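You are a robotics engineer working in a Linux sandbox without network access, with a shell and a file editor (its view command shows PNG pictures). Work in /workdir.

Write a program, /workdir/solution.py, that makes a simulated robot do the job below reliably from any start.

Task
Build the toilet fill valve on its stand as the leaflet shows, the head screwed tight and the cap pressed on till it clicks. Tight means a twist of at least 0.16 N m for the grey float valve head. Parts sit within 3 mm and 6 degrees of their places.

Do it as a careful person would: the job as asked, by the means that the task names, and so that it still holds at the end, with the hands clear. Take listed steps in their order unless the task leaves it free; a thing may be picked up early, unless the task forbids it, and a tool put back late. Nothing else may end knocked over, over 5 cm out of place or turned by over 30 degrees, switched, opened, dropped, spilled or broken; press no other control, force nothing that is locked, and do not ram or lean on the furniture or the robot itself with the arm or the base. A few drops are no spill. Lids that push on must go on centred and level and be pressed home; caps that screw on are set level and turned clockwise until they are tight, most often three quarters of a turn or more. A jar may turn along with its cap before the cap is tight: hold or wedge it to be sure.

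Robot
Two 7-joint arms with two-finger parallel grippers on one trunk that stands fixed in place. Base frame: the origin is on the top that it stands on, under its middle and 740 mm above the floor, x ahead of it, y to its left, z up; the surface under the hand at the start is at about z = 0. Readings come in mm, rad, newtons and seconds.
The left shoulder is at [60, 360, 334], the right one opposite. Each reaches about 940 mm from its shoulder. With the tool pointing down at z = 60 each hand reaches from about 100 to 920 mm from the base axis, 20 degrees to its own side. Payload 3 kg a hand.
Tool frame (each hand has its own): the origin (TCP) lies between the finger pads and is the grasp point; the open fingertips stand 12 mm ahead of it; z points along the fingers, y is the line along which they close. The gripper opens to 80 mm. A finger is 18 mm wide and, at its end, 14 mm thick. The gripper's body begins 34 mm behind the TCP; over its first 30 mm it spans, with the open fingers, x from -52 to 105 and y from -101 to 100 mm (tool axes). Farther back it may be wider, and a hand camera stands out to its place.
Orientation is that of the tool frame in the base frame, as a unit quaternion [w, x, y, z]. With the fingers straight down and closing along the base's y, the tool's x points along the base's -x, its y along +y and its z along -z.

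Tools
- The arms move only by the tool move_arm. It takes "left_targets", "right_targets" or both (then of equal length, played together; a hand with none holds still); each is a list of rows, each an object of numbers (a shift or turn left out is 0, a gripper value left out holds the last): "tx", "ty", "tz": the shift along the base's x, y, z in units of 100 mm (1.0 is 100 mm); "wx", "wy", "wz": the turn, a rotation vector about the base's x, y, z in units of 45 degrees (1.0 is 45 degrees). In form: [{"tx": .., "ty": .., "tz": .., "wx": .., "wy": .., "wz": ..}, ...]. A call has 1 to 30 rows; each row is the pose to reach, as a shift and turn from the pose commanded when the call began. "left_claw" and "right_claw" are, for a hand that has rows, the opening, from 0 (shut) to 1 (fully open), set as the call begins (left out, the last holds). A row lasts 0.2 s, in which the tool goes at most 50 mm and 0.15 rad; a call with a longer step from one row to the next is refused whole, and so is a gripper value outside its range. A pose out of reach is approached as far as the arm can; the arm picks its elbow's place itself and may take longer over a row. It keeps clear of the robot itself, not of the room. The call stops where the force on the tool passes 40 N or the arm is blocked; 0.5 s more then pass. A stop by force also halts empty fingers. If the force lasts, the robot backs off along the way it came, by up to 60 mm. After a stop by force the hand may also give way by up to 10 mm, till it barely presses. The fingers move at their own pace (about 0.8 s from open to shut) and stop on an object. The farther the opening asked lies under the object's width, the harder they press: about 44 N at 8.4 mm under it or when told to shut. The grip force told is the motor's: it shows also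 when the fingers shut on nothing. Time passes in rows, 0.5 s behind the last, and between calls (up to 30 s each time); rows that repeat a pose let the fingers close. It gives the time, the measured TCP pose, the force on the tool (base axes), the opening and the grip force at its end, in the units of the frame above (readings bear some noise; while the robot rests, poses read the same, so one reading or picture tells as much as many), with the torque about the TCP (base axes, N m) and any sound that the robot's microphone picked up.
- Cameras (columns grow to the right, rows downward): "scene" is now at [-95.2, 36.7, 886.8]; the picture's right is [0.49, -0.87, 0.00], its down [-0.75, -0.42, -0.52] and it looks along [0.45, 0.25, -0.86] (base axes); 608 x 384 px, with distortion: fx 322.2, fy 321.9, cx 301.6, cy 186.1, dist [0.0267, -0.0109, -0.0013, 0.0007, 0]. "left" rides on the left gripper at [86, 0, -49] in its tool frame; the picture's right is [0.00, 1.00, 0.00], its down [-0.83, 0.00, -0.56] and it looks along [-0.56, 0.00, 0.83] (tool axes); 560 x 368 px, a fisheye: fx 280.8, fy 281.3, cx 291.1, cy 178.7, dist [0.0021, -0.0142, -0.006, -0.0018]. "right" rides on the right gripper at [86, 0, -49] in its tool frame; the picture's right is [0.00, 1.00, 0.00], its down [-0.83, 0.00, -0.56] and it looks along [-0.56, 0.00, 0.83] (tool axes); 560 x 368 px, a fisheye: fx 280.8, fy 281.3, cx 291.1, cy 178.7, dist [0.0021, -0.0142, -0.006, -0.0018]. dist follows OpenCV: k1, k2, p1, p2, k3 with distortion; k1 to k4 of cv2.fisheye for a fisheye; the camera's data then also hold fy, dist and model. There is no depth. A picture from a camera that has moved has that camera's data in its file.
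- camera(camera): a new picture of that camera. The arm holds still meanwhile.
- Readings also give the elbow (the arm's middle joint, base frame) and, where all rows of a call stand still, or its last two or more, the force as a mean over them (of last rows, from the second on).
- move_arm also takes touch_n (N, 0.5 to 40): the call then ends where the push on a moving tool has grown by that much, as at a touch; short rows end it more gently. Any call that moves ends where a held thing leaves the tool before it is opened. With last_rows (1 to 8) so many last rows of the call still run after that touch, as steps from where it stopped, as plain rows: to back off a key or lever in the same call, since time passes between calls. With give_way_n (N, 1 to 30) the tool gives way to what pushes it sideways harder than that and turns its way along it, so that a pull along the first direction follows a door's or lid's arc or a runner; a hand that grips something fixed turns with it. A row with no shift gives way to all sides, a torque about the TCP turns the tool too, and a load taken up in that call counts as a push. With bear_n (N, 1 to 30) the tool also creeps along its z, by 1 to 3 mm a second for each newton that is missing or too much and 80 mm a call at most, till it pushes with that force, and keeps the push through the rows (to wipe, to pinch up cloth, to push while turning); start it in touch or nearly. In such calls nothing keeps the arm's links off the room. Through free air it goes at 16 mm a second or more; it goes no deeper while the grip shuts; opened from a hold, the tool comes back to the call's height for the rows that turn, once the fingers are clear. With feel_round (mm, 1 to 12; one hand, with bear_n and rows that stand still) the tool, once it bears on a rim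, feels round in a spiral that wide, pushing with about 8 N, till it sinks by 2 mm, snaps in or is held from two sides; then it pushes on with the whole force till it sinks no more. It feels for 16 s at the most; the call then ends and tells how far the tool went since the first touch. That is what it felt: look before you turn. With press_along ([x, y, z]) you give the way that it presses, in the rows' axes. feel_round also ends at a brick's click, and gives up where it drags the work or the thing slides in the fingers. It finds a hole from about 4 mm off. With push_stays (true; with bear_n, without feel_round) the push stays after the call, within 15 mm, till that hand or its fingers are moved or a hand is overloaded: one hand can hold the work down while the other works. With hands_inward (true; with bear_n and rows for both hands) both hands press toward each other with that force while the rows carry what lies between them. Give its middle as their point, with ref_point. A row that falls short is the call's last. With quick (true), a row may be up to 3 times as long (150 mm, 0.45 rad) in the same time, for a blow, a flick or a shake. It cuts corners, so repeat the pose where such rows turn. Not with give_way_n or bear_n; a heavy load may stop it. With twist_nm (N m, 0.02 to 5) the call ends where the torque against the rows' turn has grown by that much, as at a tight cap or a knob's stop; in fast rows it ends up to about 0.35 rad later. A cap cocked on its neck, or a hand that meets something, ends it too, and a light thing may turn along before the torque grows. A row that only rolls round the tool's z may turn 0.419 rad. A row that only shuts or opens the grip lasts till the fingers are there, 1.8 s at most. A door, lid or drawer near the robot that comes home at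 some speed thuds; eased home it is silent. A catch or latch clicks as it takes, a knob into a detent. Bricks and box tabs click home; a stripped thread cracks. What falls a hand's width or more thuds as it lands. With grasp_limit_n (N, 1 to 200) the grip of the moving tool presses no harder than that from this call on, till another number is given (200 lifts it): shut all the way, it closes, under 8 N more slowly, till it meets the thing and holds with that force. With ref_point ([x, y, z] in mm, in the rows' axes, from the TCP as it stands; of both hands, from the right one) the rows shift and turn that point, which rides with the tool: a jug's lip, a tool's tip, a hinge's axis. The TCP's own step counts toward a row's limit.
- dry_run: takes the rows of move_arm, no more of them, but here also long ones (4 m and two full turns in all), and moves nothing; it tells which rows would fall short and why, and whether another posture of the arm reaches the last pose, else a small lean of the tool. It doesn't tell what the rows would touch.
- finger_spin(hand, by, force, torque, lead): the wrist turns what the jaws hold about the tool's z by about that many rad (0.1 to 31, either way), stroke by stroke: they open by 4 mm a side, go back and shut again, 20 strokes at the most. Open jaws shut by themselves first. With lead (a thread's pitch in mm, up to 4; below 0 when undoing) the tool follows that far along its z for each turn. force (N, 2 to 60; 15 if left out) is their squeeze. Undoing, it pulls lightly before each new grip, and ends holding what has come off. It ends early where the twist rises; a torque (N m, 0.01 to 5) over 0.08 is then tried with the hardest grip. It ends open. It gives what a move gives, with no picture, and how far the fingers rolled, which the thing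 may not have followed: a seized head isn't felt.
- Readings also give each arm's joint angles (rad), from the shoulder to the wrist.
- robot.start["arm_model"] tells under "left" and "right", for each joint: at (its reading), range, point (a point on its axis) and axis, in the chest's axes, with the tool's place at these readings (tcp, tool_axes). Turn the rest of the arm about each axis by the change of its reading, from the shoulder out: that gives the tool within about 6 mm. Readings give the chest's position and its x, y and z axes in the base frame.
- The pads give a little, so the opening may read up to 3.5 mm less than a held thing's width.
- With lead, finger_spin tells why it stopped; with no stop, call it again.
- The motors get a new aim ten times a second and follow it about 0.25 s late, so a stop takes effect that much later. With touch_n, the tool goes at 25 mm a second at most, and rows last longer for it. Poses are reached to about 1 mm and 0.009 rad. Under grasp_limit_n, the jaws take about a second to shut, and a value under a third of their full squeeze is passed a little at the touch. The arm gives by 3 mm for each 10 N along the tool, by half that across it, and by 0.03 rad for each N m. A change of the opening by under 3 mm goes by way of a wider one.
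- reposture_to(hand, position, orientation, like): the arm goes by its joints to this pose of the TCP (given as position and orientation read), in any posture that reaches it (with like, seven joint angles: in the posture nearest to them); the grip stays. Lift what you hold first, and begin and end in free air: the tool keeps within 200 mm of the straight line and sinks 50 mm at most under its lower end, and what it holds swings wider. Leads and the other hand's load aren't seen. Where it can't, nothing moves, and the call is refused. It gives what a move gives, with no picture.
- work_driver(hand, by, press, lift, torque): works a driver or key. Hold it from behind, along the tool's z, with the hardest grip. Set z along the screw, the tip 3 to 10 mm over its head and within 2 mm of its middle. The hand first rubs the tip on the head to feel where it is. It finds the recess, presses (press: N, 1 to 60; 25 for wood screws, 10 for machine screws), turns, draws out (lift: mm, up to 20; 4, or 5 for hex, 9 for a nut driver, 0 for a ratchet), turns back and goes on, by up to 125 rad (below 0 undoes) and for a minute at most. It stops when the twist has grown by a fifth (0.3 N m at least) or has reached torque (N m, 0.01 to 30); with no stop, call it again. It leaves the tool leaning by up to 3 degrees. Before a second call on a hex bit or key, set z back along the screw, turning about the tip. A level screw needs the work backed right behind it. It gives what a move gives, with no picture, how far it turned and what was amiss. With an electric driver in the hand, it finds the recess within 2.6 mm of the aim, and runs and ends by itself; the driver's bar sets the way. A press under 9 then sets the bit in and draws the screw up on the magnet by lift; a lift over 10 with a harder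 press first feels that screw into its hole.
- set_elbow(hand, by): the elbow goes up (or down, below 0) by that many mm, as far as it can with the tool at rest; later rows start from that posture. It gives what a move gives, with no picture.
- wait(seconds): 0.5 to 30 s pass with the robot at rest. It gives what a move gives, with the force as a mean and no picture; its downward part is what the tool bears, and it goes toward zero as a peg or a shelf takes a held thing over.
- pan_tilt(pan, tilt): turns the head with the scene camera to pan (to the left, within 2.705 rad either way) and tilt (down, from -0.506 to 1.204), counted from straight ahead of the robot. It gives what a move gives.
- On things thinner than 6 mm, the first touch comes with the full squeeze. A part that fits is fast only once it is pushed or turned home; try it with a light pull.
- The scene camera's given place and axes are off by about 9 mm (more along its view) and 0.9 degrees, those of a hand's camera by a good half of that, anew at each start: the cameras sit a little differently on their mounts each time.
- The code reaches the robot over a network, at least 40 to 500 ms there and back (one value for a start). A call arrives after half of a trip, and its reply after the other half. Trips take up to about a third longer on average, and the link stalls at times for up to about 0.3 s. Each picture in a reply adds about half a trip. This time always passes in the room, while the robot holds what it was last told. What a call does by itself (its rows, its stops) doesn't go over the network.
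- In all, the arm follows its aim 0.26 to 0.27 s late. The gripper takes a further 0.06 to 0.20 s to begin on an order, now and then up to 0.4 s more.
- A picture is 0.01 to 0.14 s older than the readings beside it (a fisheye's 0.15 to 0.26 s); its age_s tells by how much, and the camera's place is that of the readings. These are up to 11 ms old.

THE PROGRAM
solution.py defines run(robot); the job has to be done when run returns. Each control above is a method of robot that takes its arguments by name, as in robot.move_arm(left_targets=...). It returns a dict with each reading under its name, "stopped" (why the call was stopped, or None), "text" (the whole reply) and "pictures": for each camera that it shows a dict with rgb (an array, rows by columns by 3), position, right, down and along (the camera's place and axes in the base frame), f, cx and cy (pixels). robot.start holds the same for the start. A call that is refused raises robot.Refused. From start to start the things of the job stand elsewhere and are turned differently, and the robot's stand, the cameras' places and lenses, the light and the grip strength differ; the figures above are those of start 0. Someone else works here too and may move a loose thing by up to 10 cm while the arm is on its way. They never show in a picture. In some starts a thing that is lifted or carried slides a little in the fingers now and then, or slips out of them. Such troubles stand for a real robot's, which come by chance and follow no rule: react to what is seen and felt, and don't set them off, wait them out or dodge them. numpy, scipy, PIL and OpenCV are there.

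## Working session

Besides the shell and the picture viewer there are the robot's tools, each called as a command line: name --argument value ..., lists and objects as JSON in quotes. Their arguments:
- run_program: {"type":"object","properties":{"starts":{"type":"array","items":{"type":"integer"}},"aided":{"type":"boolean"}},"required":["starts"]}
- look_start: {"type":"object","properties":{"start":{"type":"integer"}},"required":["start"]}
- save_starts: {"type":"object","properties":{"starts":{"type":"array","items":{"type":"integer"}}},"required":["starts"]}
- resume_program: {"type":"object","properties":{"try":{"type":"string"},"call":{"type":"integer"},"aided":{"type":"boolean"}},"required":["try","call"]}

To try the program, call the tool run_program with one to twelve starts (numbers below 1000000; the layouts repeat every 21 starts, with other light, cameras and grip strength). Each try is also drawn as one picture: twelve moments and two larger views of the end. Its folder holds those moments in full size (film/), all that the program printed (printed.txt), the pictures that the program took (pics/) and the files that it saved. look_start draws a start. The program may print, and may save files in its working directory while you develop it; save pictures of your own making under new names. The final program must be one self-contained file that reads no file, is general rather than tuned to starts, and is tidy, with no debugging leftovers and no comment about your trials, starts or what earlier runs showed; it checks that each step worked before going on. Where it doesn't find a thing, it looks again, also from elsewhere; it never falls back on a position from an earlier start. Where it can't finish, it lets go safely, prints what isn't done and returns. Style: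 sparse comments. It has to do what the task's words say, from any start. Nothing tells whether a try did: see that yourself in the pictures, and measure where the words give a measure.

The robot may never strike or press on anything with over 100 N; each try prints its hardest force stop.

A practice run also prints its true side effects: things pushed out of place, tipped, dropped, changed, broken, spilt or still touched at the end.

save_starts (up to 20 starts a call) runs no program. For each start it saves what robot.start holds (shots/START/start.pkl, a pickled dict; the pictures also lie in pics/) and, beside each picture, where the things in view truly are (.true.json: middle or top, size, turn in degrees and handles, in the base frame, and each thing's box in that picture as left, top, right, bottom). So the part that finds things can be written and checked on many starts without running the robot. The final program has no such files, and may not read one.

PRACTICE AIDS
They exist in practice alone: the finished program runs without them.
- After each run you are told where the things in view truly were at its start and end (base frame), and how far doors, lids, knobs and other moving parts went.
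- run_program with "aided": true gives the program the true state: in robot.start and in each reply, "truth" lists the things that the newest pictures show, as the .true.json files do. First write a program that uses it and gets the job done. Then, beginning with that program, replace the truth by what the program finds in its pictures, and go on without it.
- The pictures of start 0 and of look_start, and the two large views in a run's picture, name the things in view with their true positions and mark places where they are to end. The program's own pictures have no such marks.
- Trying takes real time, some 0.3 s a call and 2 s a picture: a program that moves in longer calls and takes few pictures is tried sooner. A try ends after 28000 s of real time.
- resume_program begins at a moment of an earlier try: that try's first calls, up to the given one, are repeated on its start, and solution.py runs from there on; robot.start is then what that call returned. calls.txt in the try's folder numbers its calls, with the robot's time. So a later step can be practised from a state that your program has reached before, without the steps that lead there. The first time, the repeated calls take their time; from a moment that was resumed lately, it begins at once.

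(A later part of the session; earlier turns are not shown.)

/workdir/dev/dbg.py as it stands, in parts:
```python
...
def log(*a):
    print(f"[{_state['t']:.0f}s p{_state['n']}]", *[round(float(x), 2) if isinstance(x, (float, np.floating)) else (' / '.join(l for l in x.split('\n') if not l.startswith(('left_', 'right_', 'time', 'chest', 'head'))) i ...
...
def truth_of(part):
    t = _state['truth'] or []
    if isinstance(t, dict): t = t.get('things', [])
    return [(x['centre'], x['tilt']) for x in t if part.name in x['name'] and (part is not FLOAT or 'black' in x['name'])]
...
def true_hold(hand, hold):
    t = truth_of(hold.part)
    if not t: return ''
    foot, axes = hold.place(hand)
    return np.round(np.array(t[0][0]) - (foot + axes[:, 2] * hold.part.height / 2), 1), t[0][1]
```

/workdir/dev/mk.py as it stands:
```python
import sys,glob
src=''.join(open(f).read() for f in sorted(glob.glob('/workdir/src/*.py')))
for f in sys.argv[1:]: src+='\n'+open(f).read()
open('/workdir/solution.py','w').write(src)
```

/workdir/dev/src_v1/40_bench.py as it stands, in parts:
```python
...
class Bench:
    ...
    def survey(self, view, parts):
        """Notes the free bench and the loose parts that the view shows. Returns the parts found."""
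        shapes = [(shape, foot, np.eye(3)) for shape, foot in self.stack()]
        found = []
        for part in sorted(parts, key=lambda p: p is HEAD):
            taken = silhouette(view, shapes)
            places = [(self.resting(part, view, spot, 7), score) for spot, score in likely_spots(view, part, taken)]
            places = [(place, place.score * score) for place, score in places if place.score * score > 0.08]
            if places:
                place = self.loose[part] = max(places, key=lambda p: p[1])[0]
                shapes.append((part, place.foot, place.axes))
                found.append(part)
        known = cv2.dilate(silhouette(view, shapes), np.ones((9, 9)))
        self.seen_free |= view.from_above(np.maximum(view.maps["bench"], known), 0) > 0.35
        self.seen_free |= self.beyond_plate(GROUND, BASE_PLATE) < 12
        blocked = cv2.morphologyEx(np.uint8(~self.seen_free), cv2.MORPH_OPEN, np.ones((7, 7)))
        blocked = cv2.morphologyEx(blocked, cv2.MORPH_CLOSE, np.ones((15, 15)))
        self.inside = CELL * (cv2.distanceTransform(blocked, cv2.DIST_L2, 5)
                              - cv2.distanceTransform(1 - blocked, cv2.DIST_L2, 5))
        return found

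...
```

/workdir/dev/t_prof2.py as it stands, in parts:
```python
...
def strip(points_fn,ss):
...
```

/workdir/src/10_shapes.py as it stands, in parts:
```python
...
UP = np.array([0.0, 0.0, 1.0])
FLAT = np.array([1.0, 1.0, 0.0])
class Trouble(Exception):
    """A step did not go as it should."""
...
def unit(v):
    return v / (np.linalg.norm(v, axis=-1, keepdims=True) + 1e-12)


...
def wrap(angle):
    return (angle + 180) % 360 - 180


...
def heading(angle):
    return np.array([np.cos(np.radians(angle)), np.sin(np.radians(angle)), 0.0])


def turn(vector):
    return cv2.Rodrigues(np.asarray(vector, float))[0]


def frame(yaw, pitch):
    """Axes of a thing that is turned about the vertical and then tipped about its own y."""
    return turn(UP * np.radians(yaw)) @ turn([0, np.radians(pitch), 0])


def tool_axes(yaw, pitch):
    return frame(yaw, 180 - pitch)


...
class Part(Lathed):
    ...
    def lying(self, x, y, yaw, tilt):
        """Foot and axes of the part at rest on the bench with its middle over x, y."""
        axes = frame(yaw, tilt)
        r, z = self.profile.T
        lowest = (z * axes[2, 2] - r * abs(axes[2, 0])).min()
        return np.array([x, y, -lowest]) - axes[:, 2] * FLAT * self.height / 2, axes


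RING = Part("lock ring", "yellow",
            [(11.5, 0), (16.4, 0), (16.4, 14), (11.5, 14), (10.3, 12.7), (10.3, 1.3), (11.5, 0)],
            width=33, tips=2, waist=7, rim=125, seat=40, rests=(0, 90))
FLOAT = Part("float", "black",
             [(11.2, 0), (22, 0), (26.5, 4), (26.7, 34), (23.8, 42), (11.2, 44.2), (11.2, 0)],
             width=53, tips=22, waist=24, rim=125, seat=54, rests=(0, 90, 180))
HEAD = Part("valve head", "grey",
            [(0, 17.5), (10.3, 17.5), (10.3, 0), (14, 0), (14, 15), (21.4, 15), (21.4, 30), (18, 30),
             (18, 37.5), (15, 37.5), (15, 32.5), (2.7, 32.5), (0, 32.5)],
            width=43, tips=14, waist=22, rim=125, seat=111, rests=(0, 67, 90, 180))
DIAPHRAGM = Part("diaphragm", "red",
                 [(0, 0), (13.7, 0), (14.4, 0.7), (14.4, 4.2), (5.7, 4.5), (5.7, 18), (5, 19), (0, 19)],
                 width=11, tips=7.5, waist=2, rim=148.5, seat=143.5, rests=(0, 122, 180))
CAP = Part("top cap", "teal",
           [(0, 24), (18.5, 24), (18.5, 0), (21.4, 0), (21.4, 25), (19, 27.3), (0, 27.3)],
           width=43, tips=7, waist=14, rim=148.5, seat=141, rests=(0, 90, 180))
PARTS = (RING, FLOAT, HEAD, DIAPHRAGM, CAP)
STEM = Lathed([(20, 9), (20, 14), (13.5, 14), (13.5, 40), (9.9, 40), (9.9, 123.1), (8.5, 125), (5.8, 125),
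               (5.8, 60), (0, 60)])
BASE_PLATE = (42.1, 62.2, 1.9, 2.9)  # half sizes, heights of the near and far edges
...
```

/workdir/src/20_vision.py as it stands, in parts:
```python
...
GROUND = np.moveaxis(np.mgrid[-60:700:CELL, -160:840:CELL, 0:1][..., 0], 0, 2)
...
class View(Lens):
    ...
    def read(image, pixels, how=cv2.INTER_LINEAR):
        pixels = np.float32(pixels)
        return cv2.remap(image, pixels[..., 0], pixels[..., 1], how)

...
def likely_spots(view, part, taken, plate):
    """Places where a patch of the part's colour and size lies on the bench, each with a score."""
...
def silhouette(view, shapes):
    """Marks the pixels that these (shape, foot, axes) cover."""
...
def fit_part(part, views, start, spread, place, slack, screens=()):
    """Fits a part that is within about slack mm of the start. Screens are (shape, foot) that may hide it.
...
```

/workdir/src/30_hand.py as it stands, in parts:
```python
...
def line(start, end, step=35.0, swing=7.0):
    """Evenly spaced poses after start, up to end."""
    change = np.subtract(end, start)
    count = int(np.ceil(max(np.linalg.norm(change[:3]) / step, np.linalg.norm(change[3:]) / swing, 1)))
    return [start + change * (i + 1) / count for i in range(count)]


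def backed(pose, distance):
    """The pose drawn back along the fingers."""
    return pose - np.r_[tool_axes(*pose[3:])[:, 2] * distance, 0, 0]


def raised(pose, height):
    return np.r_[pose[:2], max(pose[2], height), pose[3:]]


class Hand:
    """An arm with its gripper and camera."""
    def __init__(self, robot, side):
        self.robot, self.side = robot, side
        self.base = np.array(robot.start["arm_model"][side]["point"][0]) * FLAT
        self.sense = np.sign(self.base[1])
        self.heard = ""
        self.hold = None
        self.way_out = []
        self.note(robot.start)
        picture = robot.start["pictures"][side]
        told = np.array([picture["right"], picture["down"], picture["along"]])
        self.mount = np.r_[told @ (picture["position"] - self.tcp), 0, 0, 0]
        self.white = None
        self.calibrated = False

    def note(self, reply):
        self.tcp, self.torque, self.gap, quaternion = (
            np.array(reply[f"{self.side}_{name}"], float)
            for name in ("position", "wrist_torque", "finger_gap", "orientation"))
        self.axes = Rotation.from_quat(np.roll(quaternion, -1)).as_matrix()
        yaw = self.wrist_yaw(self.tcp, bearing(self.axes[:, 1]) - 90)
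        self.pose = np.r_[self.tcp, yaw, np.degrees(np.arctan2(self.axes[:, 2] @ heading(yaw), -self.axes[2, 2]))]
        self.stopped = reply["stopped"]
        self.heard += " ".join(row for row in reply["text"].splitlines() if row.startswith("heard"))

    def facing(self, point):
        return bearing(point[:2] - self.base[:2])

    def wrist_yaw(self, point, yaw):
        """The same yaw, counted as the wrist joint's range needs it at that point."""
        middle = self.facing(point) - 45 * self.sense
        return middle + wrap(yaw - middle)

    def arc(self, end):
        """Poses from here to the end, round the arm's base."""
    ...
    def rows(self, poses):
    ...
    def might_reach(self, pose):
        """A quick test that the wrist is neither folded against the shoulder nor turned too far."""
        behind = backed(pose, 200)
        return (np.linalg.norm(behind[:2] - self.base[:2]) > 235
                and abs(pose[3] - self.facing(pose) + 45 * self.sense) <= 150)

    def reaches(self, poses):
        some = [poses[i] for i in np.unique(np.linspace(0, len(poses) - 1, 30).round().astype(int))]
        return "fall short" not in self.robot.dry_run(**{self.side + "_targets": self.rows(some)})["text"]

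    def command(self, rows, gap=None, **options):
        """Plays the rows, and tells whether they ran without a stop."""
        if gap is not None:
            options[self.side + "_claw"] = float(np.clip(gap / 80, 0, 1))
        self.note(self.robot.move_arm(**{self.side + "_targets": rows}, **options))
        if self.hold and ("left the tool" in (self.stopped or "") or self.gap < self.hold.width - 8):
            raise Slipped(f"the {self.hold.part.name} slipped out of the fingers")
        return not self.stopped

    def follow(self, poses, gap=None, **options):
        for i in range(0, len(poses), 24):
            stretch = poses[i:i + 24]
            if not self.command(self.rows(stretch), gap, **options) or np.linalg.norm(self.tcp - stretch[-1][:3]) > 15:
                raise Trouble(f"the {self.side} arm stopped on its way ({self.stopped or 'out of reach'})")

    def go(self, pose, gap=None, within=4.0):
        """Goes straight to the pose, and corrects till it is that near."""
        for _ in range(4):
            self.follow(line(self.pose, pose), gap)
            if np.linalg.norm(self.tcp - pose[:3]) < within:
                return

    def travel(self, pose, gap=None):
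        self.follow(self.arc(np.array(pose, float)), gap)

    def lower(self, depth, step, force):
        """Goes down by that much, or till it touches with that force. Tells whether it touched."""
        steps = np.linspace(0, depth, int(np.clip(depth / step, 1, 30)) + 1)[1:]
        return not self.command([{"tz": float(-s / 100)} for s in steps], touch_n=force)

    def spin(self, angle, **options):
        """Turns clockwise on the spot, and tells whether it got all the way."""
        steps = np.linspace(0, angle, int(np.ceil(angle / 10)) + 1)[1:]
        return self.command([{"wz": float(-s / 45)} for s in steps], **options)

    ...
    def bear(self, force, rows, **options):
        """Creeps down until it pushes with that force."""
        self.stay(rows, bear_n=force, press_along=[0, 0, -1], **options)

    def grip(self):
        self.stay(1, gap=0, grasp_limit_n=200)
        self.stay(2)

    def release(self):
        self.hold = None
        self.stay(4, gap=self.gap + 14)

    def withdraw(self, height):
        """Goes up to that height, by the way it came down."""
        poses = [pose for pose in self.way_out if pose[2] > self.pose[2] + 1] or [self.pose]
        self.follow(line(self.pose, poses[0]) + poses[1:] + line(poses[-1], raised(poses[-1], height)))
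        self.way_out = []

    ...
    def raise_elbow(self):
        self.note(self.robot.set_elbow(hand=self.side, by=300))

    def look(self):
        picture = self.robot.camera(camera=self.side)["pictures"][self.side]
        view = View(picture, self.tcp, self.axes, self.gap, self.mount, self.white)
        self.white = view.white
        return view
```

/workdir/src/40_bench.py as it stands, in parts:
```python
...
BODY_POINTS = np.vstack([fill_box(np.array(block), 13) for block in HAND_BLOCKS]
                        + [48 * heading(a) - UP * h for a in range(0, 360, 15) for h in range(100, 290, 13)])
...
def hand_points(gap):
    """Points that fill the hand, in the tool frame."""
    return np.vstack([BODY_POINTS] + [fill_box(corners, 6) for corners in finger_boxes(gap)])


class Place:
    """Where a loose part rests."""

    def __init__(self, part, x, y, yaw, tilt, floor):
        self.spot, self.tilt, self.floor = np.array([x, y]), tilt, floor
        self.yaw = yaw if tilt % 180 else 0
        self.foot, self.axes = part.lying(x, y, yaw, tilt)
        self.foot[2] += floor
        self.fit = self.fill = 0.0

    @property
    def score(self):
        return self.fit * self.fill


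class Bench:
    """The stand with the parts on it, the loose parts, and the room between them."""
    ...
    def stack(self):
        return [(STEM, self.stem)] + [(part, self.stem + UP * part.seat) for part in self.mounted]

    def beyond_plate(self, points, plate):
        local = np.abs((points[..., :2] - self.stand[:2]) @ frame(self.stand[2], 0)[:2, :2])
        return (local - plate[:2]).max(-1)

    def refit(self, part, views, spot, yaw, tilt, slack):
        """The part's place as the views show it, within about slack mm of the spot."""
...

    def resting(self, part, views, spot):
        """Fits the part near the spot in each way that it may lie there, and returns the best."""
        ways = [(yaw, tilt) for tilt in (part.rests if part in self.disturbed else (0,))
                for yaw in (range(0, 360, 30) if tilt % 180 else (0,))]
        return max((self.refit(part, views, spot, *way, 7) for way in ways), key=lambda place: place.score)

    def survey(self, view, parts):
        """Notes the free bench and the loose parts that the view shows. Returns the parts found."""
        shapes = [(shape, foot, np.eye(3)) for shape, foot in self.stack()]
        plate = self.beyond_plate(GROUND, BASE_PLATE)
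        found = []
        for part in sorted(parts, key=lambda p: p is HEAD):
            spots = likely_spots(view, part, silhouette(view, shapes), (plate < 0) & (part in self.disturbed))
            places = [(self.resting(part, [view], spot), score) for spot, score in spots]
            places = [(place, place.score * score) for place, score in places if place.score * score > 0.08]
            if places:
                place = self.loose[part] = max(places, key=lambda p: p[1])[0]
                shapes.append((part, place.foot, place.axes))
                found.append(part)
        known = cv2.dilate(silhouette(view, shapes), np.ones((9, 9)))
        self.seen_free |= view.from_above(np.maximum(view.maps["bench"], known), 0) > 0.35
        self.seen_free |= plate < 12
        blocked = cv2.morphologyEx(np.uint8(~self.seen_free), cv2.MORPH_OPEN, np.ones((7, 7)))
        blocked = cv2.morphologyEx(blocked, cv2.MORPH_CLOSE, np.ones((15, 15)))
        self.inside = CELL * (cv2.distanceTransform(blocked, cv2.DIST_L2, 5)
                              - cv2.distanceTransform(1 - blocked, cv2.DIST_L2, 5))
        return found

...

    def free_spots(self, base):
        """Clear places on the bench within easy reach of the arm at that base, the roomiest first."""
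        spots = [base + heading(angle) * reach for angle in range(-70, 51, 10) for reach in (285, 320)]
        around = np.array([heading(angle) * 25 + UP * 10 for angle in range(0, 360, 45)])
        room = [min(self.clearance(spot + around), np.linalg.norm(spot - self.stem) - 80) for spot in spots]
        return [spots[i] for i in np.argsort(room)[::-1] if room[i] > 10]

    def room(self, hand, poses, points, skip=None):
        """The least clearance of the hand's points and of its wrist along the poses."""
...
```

```bash
cd /workdir && cp -r src dev/src_v2 && python3 - <<'EOF'
import re
def sub(path, old, new):
    s = open(path).read()
    assert s.count(old) == 1, (path, s.count(old), old[:60])
    open(path, 'w').write(s.replace(old, new))

p = 'src/10_shapes.py'
sub(p, "[(11.2, 0), (22, 0), (26.5, 4), (26.7, 34), (23.8, 42), (11.2, 44.2), (11.2, 0)]",
       "[(11.6, 0), (22.6, 0), (26.5, 4.4), (26.6, 30), (26.7, 33.5), (23.8, 42), (11.2, 44.2), (11.6, 0)]")
sub(p, "width=33, tips=2,", "width=33, tips=3,")

p = 'src/30_hand.py'
sub(p, '''        self.note(robot.start)
        picture''', '''        self.posture = list(robot.start[side + "_joint angles"])
        self.note(robot.start)
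        picture''')
sub(p, 'or self.gap < self.hold.width - 8):', 'or self.gap < 3):')
sub(p, '''    def lower(self, depth, step, force):
        """Goes down by that much, or till it touches with that force. Tells whether it touched."""
        steps = np.linspace(0, depth, int(np.clip(depth / step, 1, 30)) + 1)[1:]
        return not self.command([{"tz": float(-s / 100)} for s in steps], touch_n=force)
''', '''    def reposture(self, pose):
        """Goes to the pose by the joints, into a posture like the one that the arm began in."""
        quaternion = np.roll(Rotation.from_matrix(tool_axes(*pose[3:])).as_quat(), 1)
        self.note(self.robot.reposture_to(hand=self.side, position=pose[:3].tolist(),
                                          orientation=quaternion.tolist(), like=self.posture))

    def feel(self, pose, step, force):
        """Goes to the pose, or till it touches with that force. Tells whether it touched."""
        step = max(step, np.linalg.norm(pose[:3] - self.tcp) / 29)
        return not self.command(self.rows(line(self.pose, pose, step)), touch_n=force)

    def lower(self, depth, step, force):
        return self.feel(self.pose - [0, 0, depth, 0, 0], step, force)
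''')

p = 'src/40_bench.py'
s = open(p).read()
a = s.index('    def resting(self'); b = s.index('        known = cv2.dilate')
s = s[:a] + '''    def resting(self, part, views, spot, tilts):
        """The part's best fit near the spot for each of these tilts."""
        places = []
        for tilt in tilts:
            yaws = range(0, 360, 30) if tilt % 180 else (0,)
            best = max((self.refit(part, views, spot, yaw, tilt, 7) for yaw in yaws), key=lambda place: place.fit)
            places.append(self.refit(part, views, best.spot, best.yaw, tilt, 3))
        return places

    def search(self, view, part, taken):
        """The likeliest place of the part in the view, or None."""
        disturbed = part in self.disturbed
        on_plate = disturbed & (self.beyond_plate(GROUND, BASE_PLATE) < 0)
        places = [(place.fit * place.fill * score, place) for spot, score in likely_spots(view, part, taken, on_plate)
                  for place in self.resting(part, [view], spot, part.rests if disturbed else (0,))]
        score, place = max(places, key=lambda p: p[0], default=(0, None))
        return place if score > 0.08 else None

    def survey(self, view, parts):
        """Notes the free bench and the loose parts that the view shows. Returns the parts found."""
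        shapes = [(shape, foot, np.eye(3)) for shape, foot in self.stack()]
        found = []
        for part in sorted(parts, key=lambda p: p is HEAD):
            place = self.search(view, part, silhouette(view, shapes))
            if part in self.loose and part not in self.disturbed and not self.loose[part].near(place, 6):
                self.disturbed.add(part)
                place = self.search(view, part, silhouette(view, shapes))
            if place:
                self.loose[part] = place
                shapes.append((part, place.foot, place.axes))
                found.append(part)
''' + s[b:]
s = s.replace("        self.seen_free |= plate < 12\n", "        self.seen_free |= self.beyond_plate(GROUND, BASE_PLATE) < 12\n")
s = s.replace('''    @property
    def score(self):
        return self.fit * self.fill
''', '''    def near(self, other, distance):
        return other is not None and np.linalg.norm(other.spot - self.spot) < distance
''')
s = s.replace('''    def free_spots(self, base):''', '''    def neighbours(self, part):
        """The other loose parts that may be in the way of this one, the nearest first."""
        place = self.loose[part]
        others = [other for other in self.loose if other is not part and place.near(self.loose[other], 130)]
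        return sorted(others, key=lambda other: np.linalg.norm(self.loose[other].spot - place.spot))

    def free_spots(self, base):''')
open(p, 'w').write(s)
EOF
cat > src/50_job.py <<'EOF'


# ---------------------------------------------------------------- gripping

PITCHES = (-58, -53, -47, -40, -32, -24, -16, -8, 0, 12, 24, 33)
PITCH_RANGE = (-55, 33)  # within which the hand's body clears the bench
SLIDES = ((0, 0, 0), (0, 5, 0), (0, 10, 0), (0, 15, 0), (0, 20, 0), (5, 3, 0), (-5, 3, 0), (0, 0, 15), (0, 0, -15))


def tip_drop(pitch):
    """How far the fingertips reach below the TCP."""
    return 12 * np.cos(np.radians(pitch)) + 9 * abs(np.sin(np.radians(pitch)))


def lowest_height(pitch):
    """The least height of the TCP at which the hand clears what is under it."""
    return max(tip_drop(pitch), -(BODY_POINTS @ tool_axes(0, pitch)[2]).min()) + 2


class Hold:
    """How a part sits in the fingers: the TCP in the part's axes, and the pitch that puts it upright.

    Without a tilt the hold is a rough one, good only for setting the part down elsewhere as it lay.
    """

    def __init__(self, part, place, pose, tilt):
        self.part, self.rough, self.ready = part, tilt is None, tilt == 0
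        if self.rough:
            self.values = np.array([0, pose[2] - place.floor, pose[4]])
            self.skew, self.tilt = place.yaw - pose[3], place.tilt
            across, along = np.abs(heading(self.skew)[:2]) if place.tilt % 180 else (1, 0)
            self.width = 2 * part.radius * across + part.height * along
        else:
            ahead, _, above = (pose[:3] - place.foot) @ frame(pose[3], tilt)
            self.values = np.array([ahead, above, pose[4] + tilt])
            self.skew, self.tilt = 0, self.values[2] - np.clip(self.values[2], *PITCH_RANGE)
            self.width = 2 * part.radius if tilt else part.width
        self.bias = None  # of the camera's idea of the values

    def pose(self, foot, yaw, tilt=0):
        ahead, above, lean = self.values
        return np.r_[foot + frame(yaw, tilt) @ [ahead, 0, above], yaw, lean - tilt]

    def place(self, hand, values=None):
        ahead, above, lean = self.values if values is None else values
        axes = hand.axes @ tool_axes(0, lean).T
        return hand.tcp - axes @ [ahead, 0, above], axes

    def setting_down(self, spot, yaw):
        """The hand's pose that sets the part down there, and how the part will then rest."""
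        if self.rough:
            return self.pose(spot, yaw), Place(self.part, *spot[:2], yaw + self.skew, self.tilt, 0)
        pose = self.pose(self.part.lying(*spot[:2], yaw, self.tilt)[0], yaw, self.tilt)
        return raised(pose, lowest_height(pose[4])), Place(self.part, *spot[:2], yaw, 90 * round(self.tilt / 90), 0)

    def measure(self, hand):
        """The values as the camera sees them, and the share of the part's edges that bear them out."""
        view, best = hand.look(), (self.values, 0.0)
        for slide in SLIDES:
            x = self.values + slide
            for _ in range(2):
                x, fit = fit_part(self.part, [view], x, [3, 3, 6], lambda x: self.place(hand, x), 3)
            if fit > best[1] + 0.03:
                best = x, fit
            if fit > 0.5:
                break
        log('in hand', best[0] - self.values, best[1], hand.gap, true_hold(hand, self))  #DBG
        return best

    def review(self, hand):
        """Makes up for a slide in the fingers, if the camera shows one."""
        values, fit = self.measure(hand)
        if fit < 0.33:
            return
        if self.bias is None:
            self.bias = np.clip(values - self.values, -2.5, 2.5)
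        if np.any(np.abs(values - self.bias - self.values) > [1, 2.2, 2.5]):
            log('SLID', values - self.bias - self.values)  #DBG
            self.values = values - self.bias


def grasps(hand, part, place):
    """Ways to take the part, as (pose, tilt of the part against the hand's yaw, or None for a rough hold)."""
    middle = place.foot + place.axes[:, 2] * part.waist
    if place.tilt % 180:
        turns = [(place.yaw, place.tilt), (place.yaw + 180, -place.tilt)]
    else:
        yaws = hand.facing(middle) + np.arange(0, 360, 15)
        turns = [(yaw, tilt) for yaw in yaws for tilt in {place.tilt, -place.tilt}]
    outline = np.array([(side * r, 0, z - part.waist) for r, z in part.profile for side in (1, -1)])
    for pitch in PITCHES:
        lowest = place.floor + lowest_height(pitch)
        for yaw, tilt in turns:
            yaw = hand.wrist_yaw(middle, yaw)
            if not tilt:
                yield raised(np.r_[place.foot + UP * (part.tips + tip_drop(pitch)), yaw, pitch], lowest), 0
                continue
            if lowest < middle[2] + 7:
                lean = pitch + tilt
                depth = -(outline @ tool_axes(0, lean)[:, 2]).min()
                turns_up = abs(lean - np.clip(lean, *PITCH_RANGE)) <= max(25, abs(tilt) - 80)
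                for skew in (0, 20, -20) if tilt % 180 else (0,):
                    pose = backed(np.r_[middle, yaw + skew, pitch], max(depth - 27, 0))
                    yield raised(pose, lowest), tilt if turns_up and not skew else None
            if tilt % 180 and part is not DIAPHRAGM:
                top = max(place.floor + 2 * part.radius - 6, lowest)
                for skew in (90, 70, 110):
                    yield np.r_[place.spot, top, hand.wrist_yaw(middle, yaw + skew), pitch], None


# ---------------------------------------------------------------- the job

LOOKOUTS = ((370, 350, 320, 0, -25), (340, 130, 330, -30, -25), (330, 560, 330, 40, -25), (330, 330, 280, -5, -42))
RESTS = {"left": (345, 640, 380, 45, 0), "right": (380, -250, 380, 0, 0)}
PECKS = [np.zeros(3)] + [heading(angle) * r for r in (1.1, 2.2) for angle in (0, 180, 60, 240, 120, 300)]
TIGHT = 0.3  # N m, a good margin over what is asked


class Job:
    def __init__(self, robot):
        self.left, self.right = Hand(robot, "left"), Hand(robot, "right")
        self.bench = Bench([self.left.base, self.right.base])
        self.troubles = (Trouble, robot.Refused)
        self.unfastened = {HEAD, CAP}
        self.missed = {}  # where a look from close by did not bear a part out

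    @property
    def safe_height(self):
        return self.bench.top + 60

    def park(self, hand):
        rest = np.array(RESTS[hand.side], float)
        with suppress(Trouble):
            hand.go(raised(hand.pose, 300))
        if hand.reaches(hand.arc(rest)):
            hand.travel(rest, gap=80)
        else:
            log('reposture', hand.side, hand.pose)  #DBG
            hand.reposture(rest)

    # ---- looking

    def find_stand(self):
        hand = self.left
        for lookout in LOOKOUTS:
            hand.travel(lookout, gap=80)
            view = hand.look()
            self.bench.stand = find_stand(view)
            if self.bench.stand is not None and self.calibrate(hand, [view]):
                return
        raise Trouble("the stand was not found")

    def calibrate(self, hand, views):
        """Looks at the stand from all round to learn how the hand's camera sits."""
        bench = self.bench
        hand.travel([*bench.stand[:2], 320, hand.facing(bench.stem) + 60 * hand.sense, 0])
        for swing, pitch, height in ((98, 0, 75), (18, -25, 125), (-72, 0, 75), (8, 0, 35)):
            yaw = hand.facing(bench.stem) + swing * hand.sense
            hand.travel([*bench.stand[:2], bench.top + height, yaw, pitch])
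            views.append(hand.look())
        hand.withdraw(self.safe_height)
        mount, stand, fit = calibrate(views, hand.mount, bench.stand, bench.mounted)
        log('calibrate', hand.side, mount - hand.mount, stand, fit)  #DBG
        if fit > 0.4:
            hand.mount, hand.calibrated = mount, True
            if hand is self.left:
                bench.stand = stand
        return hand.calibrated

    def locate(self, part, first):
        """Looks over the bench, from one lookout after the other, till the part is found."""
        hand, bench = self.left, self.bench
        waiting = [p for p in PARTS if p not in bench.mounted]
        for i in range(len(LOOKOUTS)):
            hand.travel(LOOKOUTS[(first + i) % len(LOOKOUTS)], gap=80)
            hand.raise_elbow()
            found = bench.survey(hand.look(), waiting)
            log('survey', *[(p.name[-4:], bench.loose[p].spot.round().tolist(), bench.loose[p].tilt, round(float(bench.loose[p].fit * bench.loose[p].fill), 2)) for p in found])  #DBG
            if part in found:
                return
        raise Trouble(f"the {part.name} was not found")

    def confirm(self, part, seen, within):
        """Takes over a part's place as seen from close by. If that is unclear twice, the survey's holds."""
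        place = self.bench.loose[part]
        log('near', seen.spot, seen.yaw, seen.tilt, seen.fit, seen.fill, truth_of(part))  #DBG
        if seen.fit > 0.33 and seen.fill > 0.12 and place.near(seen, within):
            self.bench.loose[part] = seen
        elif not place.near(self.missed.get(part), 8):
            self.missed[part] = place
            self.bench.disturbed.add(part)
            raise Trouble(f"the {part.name} is no longer where it was seen")

    def examine(self, part):
        """Looks at a part from two sides close by, to tell how it lies."""
        hand, spot, views = self.left, self.bench.loose[part].spot, []
        for side in (-45, 45):
            swings = sorted(range(side - 90, side + 91, 30), key=lambda swing: abs(swing - 1.2 * side))
            poses = [np.r_[spot, height, hand.facing(spot) + swing, pitch]
                     for pitch in (12, 0, -16, -32, -47) for height in (35, 85) for swing in swings]
            if self.approach(hand, [(pose, 64) for pose in poses], part) is not None:
                views.append(hand.look())
                hand.withdraw(self.safe_height)
        if views:
            places = self.bench.resting(part, views, spot, part.rests)
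            log('examine', len(views), *[(p.tilt, round(float(p.fit), 2)) for p in places])  #DBG
            self.confirm(part, max(places, key=lambda place: place.fit), 15)

    def inspect(self, part):
        """How far the part on the stand is from its seat: sideways, in height and in tilt. None if it is not there."""
        hand, bench = self.left, self.bench
        seat = bench.stem + UP * part.seat
        height = max(bench.top, part.seat + part.height + 6) + 30
        hand.go(raised(hand.pose, height), gap=80)
        views = []
        for swing in sorted((80, -80), key=lambda s: abs(hand.facing(seat) + s - hand.pose[3])):
            hand.travel(np.r_[seat[:2], height, hand.facing(seat) + swing, 0])
            views.append(hand.look())
        hand.withdraw(height + 30)

        def place(x):
            return seat + x[:3], turn(np.radians([x[3], x[4], 0]))

        fits = [fit_part(part, views, [0, 0, lift, 0, 0], [2, 2, 5, 8, 8], place, 5, bench.stack()) for lift in (0, 6)]
        x, fit = max(fits, key=lambda f: f[1])
        fill = np.mean([view.fill(part, *place(x)) for view in views])
        log('inspect', part.name, x, fit, fill, truth_of(part))  #DBG
        return np.array([np.hypot(*x[:2]), abs(x[2]), np.hypot(*x[3:])]) if fit > 0.3 and fill > 0.2 else None

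    # ---- taking and putting down

    def way_in(self, hand, pose):
        """The poses from the safe height down to this one, the last stretch along the fingers."""
        reach = np.linalg.norm(pose[:2] - hand.base[:2])
        corner = backed(pose, np.clip(290 - reach, 50, 130) if pose[4] else 50)
        gate = raised(corner, self.safe_height)
        return [gate] + line(gate, corner, 25) + line(corner, backed(pose, 45), 25) + line(backed(pose, 45), pose, 16)

    def roomy(self, hand, ways, part):
        """Those of the (pose, width) that have room on the way in, as (index, opening), the roomy ones first."""
        left = [i for i, (pose, _) in enumerate(ways) if hand.might_reach(pose)]
        for play, margin in ((16, 7), (10, 2.5)):
            for i in list(left):
                pose, width = ways[i]
                if self.bench.room(hand, self.way_in(hand, pose), hand_points(width + play), part) >= margin:
                    left.remove(i)
                    yield i, width + play

    def approach(self, hand, ways, part):
        """Goes to just before the first of these (pose, width) that has room and is within reach.

        Returns its index, or None.
        """
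        for i, opening in self.roomy(hand, ways, part):
            pose = ways[i][0]
            descent = self.way_in(hand, pose)
            route = hand.arc(descent[0])
            beyond = pose + np.r_[7 * unit((self.left.base - pose[:3]) * FLAT), 0, 0]
            if self.bench.room(hand, route, hand_points(opening)) > 5 and hand.reaches(route + descent + [beyond]):
                log('plan', hand.side, pose, opening)  #DBG
                hand.follow(route, gap=None if hand.hold else opening)
                hand.way_out = descent[::-1]
                hand.follow(descent[1:-3])
                return i
        return None

    def ranked_grasps(self, hand, part):
        """The ways to take the part as (pose, width), the easiest first, and the tilts that go with them."""
        place = self.bench.loose[part]
        easy_yaw, easy_pitch = self.left.facing(place.spot), 0
        if hand is self.right:
            easy_yaw, easy_pitch = easy_yaw + 180, 24
        ways = []
        for pose, tilt in grasps(hand, part, place):
            hold = Hold(part, place, pose, tilt)
            askew = place.tilt % 180 and abs(wrap(4 * hold.skew)) > 1
            effort = (abs(pose[4] - easy_pitch) / 8 + abs(wrap(pose[3] - easy_yaw)) / 60
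                      + (100 + 100 * askew if hold.rough else abs(hold.tilt) / 4))
            ways.append((effort, (pose, hold.width), tilt))
        ways.sort(key=lambda way: way[0])
        return [way[1] for way in ways], [way[2] for way in ways]

    def pick(self, hand, part):
        """Takes the part and lifts it. Tells whether the hand had a way to get at it."""
        bench, place = self.bench, self.bench.loose[part]
        ways, tilts = self.ranked_grasps(hand, part)
        chosen = self.approach(hand, ways, part)
        if chosen is None:
            return False
        view, seen = hand.look(), place
        for slack in (6, 3):
            seen = bench.refit(part, [view], seen.spot, seen.yaw, seen.tilt, slack)
        self.confirm(part, seen, 7)
        seen = bench.loose[part]
        pose = ways[chosen][0] + np.r_[seen.spot - place.spot, 0, wrap(seen.yaw - place.yaw), 0]
        hand.go(backed(pose, 25), within=1.5)
        if not hand.feel(backed(pose, 5), 5, 4):
            hand.feel(pose, 1.5, 4)
        if np.linalg.norm(hand.tcp - pose[:3]) > 4:
            bench.disturbed.add(part)
            raise Trouble(f"the fingers met something on their way to the {part.name}")
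        hand.grip()
        log('grip', hand.gap, hand.force, hand.tcp - pose[:3], tilts[chosen])  #DBG
        hold = Hold(part, seen, hand.pose, tilts[chosen])
        if abs(hand.gap - hold.width) > 4:
            bench.disturbed.add(part)
            hold = Hold(part, seen, hand.pose, None)
        if hand.gap < 3:
            raise Trouble(f"the fingers shut beside the {part.name}")
        hand.hold = hold
        del bench.loose[part]
        if hold.ready and hand is self.left:
            hold.review(hand)
        hand.follow([hand.pose + [0, 0, 6, 0, 0]])
        hand.withdraw(self.safe_height)
        return True

    def within_grasp(self, part, place):
        """Whether the left hand would have room to take the part from there, and not just roughly."""
        points = hand_points(2 * part.radius + 16)
        return any(tilt is not None and self.left.might_reach(pose) and self.bench.room(self.left, [pose], points) > 10
                   for pose, tilt in grasps(self.left, part, place))

    def put_down(self, hand):
        """Sets the held part on a free spot, as nearly upright as the hand can."""
        hold, bench = hand.hold, self.bench
        ways = [hold.setting_down(spot, hand.wrist_yaw(spot, hand.facing(spot) + swing))
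                for spot in bench.free_spots(self.left.base)[:6] for swing in sorted(range(-180, 180, 45), key=abs)]
        ways = [(pose, place) for pose, place in ways if place.tilt == 0 or self.within_grasp(hold.part, place)]
        chosen = self.approach(hand, [(pose, hold.width) for pose, _ in ways], None)
        if chosen is None:
            raise Trouble(f"there is no room to put the {hold.part.name} down")
        pose, place = ways[chosen]
        hand.go(pose + [0, 0, 25, 0, 0], within=1.5)
        hand.feel(pose, 2, 4)
        log('put down', hand.tcp - pose[:3], bool(hand.stopped))  #DBG
        hand.release()
        bench.loose[hold.part] = place
        hand.withdraw(self.safe_height)

    def fetch(self, part):
        """Takes the part, with the right hand if the left cannot. Returns the hand that has it, or None."""
        if part in self.bench.disturbed:
            self.examine(part)
        if self.pick(self.left, part):
            return self.left
        if next(self.roomy(self.right, self.ranked_grasps(self.right, part)[0], part), None):
            self.park(self.left)
            if not self.right.calibrated:
                self.calibrate(self.right, [])
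            if self.pick(self.right, part):
                return self.right
            self.park(self.right)
        return None

    def take(self, part):
        """Tells whether the left hand has the part upright. If not, it or a part in its way was set elsewhere."""
        for wanted in [part] + self.bench.neighbours(part):
            hand = self.fetch(wanted)
            if hand is self.left and wanted is part and hand.hold.ready:
                return True
            if hand:
                self.put_down(hand)
                if hand is self.right:
                    self.park(hand)
                return False
        raise Trouble(f"the {part.name} is out of reach")

    def recover(self, trouble):
        """Empties both hands and brings them clear."""
        print(f"Trouble: {trouble}.")
        log('recover', self.left.tcp, self.right.tcp)  #DBG
        for hand in sorted((self.left, self.right), key=lambda hand: hand.tcp[2]):
            if hand.hold:
                self.bench.disturbed.add(hand.hold.part)
            with suppress(*self.troubles):
                if hand.hold and not isinstance(trouble, Slipped):
                    self.unload(hand)
            with suppress(*self.troubles):
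                hand.release()
                hand.withdraw(self.safe_height)
            self.park(hand)

    def unload(self, hand):
        """Puts the held part on a free spot or, failing that, on whatever is under it."""
        try:
            hand.withdraw(self.safe_height)
            self.put_down(hand)
        except self.troubles as trouble:
            if hand.hold and not isinstance(trouble, Slipped):
                hand.lower(hand.tcp[2] - 15, 5, 5)

    # ---- fitting

    def carry(self, hold):
        """Brings the part over the stem."""
        hand, bench, part = self.left, self.bench, hold.part
        points = hand_points(part.width)
        for swing in (15, 45, -15, -45, 75, -75, 100, -105, -135, -165):
            yaw = hand.facing(bench.stem) + swing
            gate = raised(hold.pose(bench.stem + UP * (bench.top + 45), yaw), self.safe_height)
            low = raised(hold.pose(bench.stem + UP * part.seat, yaw), STEM.height - 28)
            route = hand.arc(gate)
            if (bench.room(hand, route, points) > 5 and bench.room(hand, [low], BODY_POINTS) > 2
                    and hand.reaches(route + line(gate, low))):
                hand.follow(route)
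                return
        raise Trouble(f"the {part.name} cannot be brought over the stem")

    def enter(self, hold):
        """Lowers the part past the rim that guides it, trying round about if it catches."""
        hand, part, stem = self.left, hold.part, self.bench.stem
        gate, slides = hand.pose, part in (RING, FLOAT)

        def caught():
            return hold.place(hand)[0][2] > part.rim - 3.5 and not (part is CAP and hand.snapped)

        for shift in PECKS if slides else PECKS[:3]:
            hand.go(raised(hand.pose, gate[2]))
            hold.review(hand)
            above = hold.pose(stem + shift + UP * (part.rim + 4), gate[3])
            hand.go(above + [0, 0, 24, 0, 0], within=1.5)
            touched = hand.feel(above, 4, 6)
            if not touched:
                hand.go(above, within=0.5)
                touched = hand.lower(16, 1.5, 14 if slides else 6)
            log('touched', hold.place(hand)[0] - stem, hand.force, touched)  #DBG
            if touched and caught() and not slides:
                hand.bear(10, 5, feel_round=4)
                log('felt', hold.place(hand)[0] - stem, hand.force)  #DBG
            if not caught():
                return
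        raise Trouble(f"the {part.name} does not go on")

    def set_on(self, hold):
        """Puts the held part on the valve and lets go of it."""
        hand = self.left
        self.carry(hold)
        self.enter(hold)
        if hold.part in (RING, FLOAT):
            hand.lower(hand.tcp[2] - STEM.height + 28, 5, 14)
        elif hold.part is CAP:
            hand.bear(20, 10)
            if hand.snapped:
                self.unfastened.discard(CAP)
        log('set on', hold.place(hand)[0] - self.bench.stem, hand.force)  #DBG
        hand.release()

    def screw_head(self):
        """Turns the head clockwise, stroke by stroke, till it is tight."""
        hand = self.left
        start = np.r_[self.bench.stem + UP * (HEAD.seat + 28), hand.facing(self.bench.stem) + 80, 0]
        for _ in range(12):
            hand.go(raised(start, hand.tcp[2]), gap=HEAD.width + 14)
            hand.go(start, within=0.6)
            hand.grip()
            if abs(hand.gap - HEAD.width) > 4:
                raise Trouble("the valve head is not on the stem")
            while HEAD in self.unfastened and hand.pose[3] > start[3] - 150:
                if not hand.spin(hand.pose[3] - start[3] + 160, bear_n=3, twist_nm=0.1):
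                    self.tighten()
                log('stroke', hand.pose, hand.force, hand.torque, hand.gap)  #DBG
            hand.release()
            if HEAD not in self.unfastened:
                return
        raise Trouble("the valve head does not come tight")

    def tighten(self):
        hand = self.left
        for _ in range(8):
            twist = hand.twist()
            log('twist', hand.pose, hand.force, twist)  #DBG
            if twist > TIGHT:
                self.unfastened.discard(HEAD)
                return
            hand.spin(np.clip((TIGHT - twist) * 30, 3, 7))

    def press(self, part, force):
        """Presses on the part's top with the shut fingers."""
        hand, stem = self.left, self.bench.stem
        above = np.r_[stem + UP * (part.seat + part.height + 32), hand.facing(stem), 0]
        hand.travel(raised(above, hand.tcp[2]), gap=2)
        hand.go(above, within=1)
        hand.lower(21, 2, 4)
        hand.bear(force, 10)
        log('pressed', hand.tcp, hand.force)  #DBG
        hand.go(above)
        self.unfastened.discard(part)

    def fit(self, part):
        """Fits the part, going by what the camera shows on the valve after each step."""
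        bench, failures = self.bench, 0
        for step in range(24):
            try:
                off = self.inspect(part) if step and part not in bench.loose else None
                if off is None:
                    if step and part not in bench.loose:
                        bench.disturbed.add(part)
                    self.locate(part, failures // 3)
                    if self.take(part):
                        self.set_on(self.left.hold)
                elif all(off < [3, 3, 6]) and part not in self.unfastened:
                    bench.mounted.append(part)
                    return
                elif part is HEAD and part in self.unfastened:
                    self.screw_head()
                elif part in (DIAPHRAGM, CAP):
                    self.press(part, 28 if part is CAP else 6)
            except self.troubles as trouble:
                failures += 1
                self.recover(trouble)
        raise Trouble(f"the {part.name} could not be fitted")

    def build(self):
        try:
            self.park(self.right)
            self.find_stand()
            for part in PARTS:
                self.fit(part)
        except self.troubles as trouble:
            print(f"Giving up: {trouble}.")
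        with suppress(*self.troubles):
            self.park(self.left)
        missing = [part.name for part in PARTS if part not in self.bench.mounted]
        print("Not fitted: " + ", ".join(missing) + "." if missing else "The fill valve is built.")


def run(robot):
    Job(robot).build()
EOF
python3 - <<'EOF'
p='/workdir/src/30_hand.py'
s=open(p).read()
s=s.replace('''        self.heard = ""
''','''        self.snapped = False
''')
s=s.replace('''        self.heard += " ".join(row for row in reply["text"].splitlines() if row.startswith("heard"))
''','''        heard = " ".join(row for row in reply["text"].splitlines() if row.startswith("heard"))
        if "snap" in heard or "pop" in heard:
            self.snapped = heard.rfind("snap") > heard.rfind("pop")
''')
open(p,'w').write(s)
EOF
cat > dev/x_run.py <<'EOF'
import sys, io, contextlib, traceback
def run(robot):
    with open('log.txt', 'w', buffering=1) as f, contextlib.redirect_stdout(f):
        try: Job(robot).build()
        except Exception: print('CRASH', traceback.format_exc())
    print(' '.join(l.strip().replace('Trouble: the ', '')[:44] for l in open('log.txt') if not l.startswith('['))[-260:])
EOF
python3 dev/mk.py dev/dbg.py dev/x_run.py && python3 -c "import solution"
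```

```text
(no output)
```

```bash
cd /workdir && python3 - <<'EOF'
def sub(path, old, new):
    s = open(path).read()
    assert s.count(old) == 1, (path, s.count(old), old[:60])
    open(path, 'w').write(s.replace(old, new))
p='src/50_job.py'
sub(p,"if seen.fit > 0.33 and seen.fill > 0.12 and","if seen.fit > 0.28 and seen.fill > 0.12 and")
sub(p,'''                hand.withdraw(self.safe_height)
            self.park(hand)
''','''                hand.withdraw(self.safe_height)
            with suppress(*self.troubles):
                self.park(hand)
''')
EOF
cat > dev/sumrun.py <<'EOF'
import sys,glob,re,numpy as np
for d in sorted(glob.glob(f'/workdir/runs/{sys.argv[1]}_start*'),key=lambda d:int(d.split('start')[1])):
    L=open(d+'/log.txt').read().split('\n')
    ev=[]
    for l in L:
        if l.startswith('Trouble'): ev.append('!'+l[13:50])
        elif 'SLID' in l: ev.append('slid'+re.sub(r'\s+',' ',l.split('SLID')[1]))
        elif 'examine' in l: ev.append('ex')
        elif 'put down' in l: ev.append('put')
        elif 'plan right' in l: ev.append('R')
        elif 'reposture' in l: ev.append('REPOSTURE')
        elif 'pressed' in l: ev.append('pressed')
        elif l and not l.startswith('['): ev.append(l[:60])
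    n=sum('touched' in l for l in L)
    print(d.split('/')[-1],[l for l in L if l.startswith('[')][-1].split()[0][1:],f'pecks{n}',' | '.join(ev)[:600])
EOF
python3 dev/mk.py dev/dbg.py dev/x_run.py
```

```text
(no output)
```

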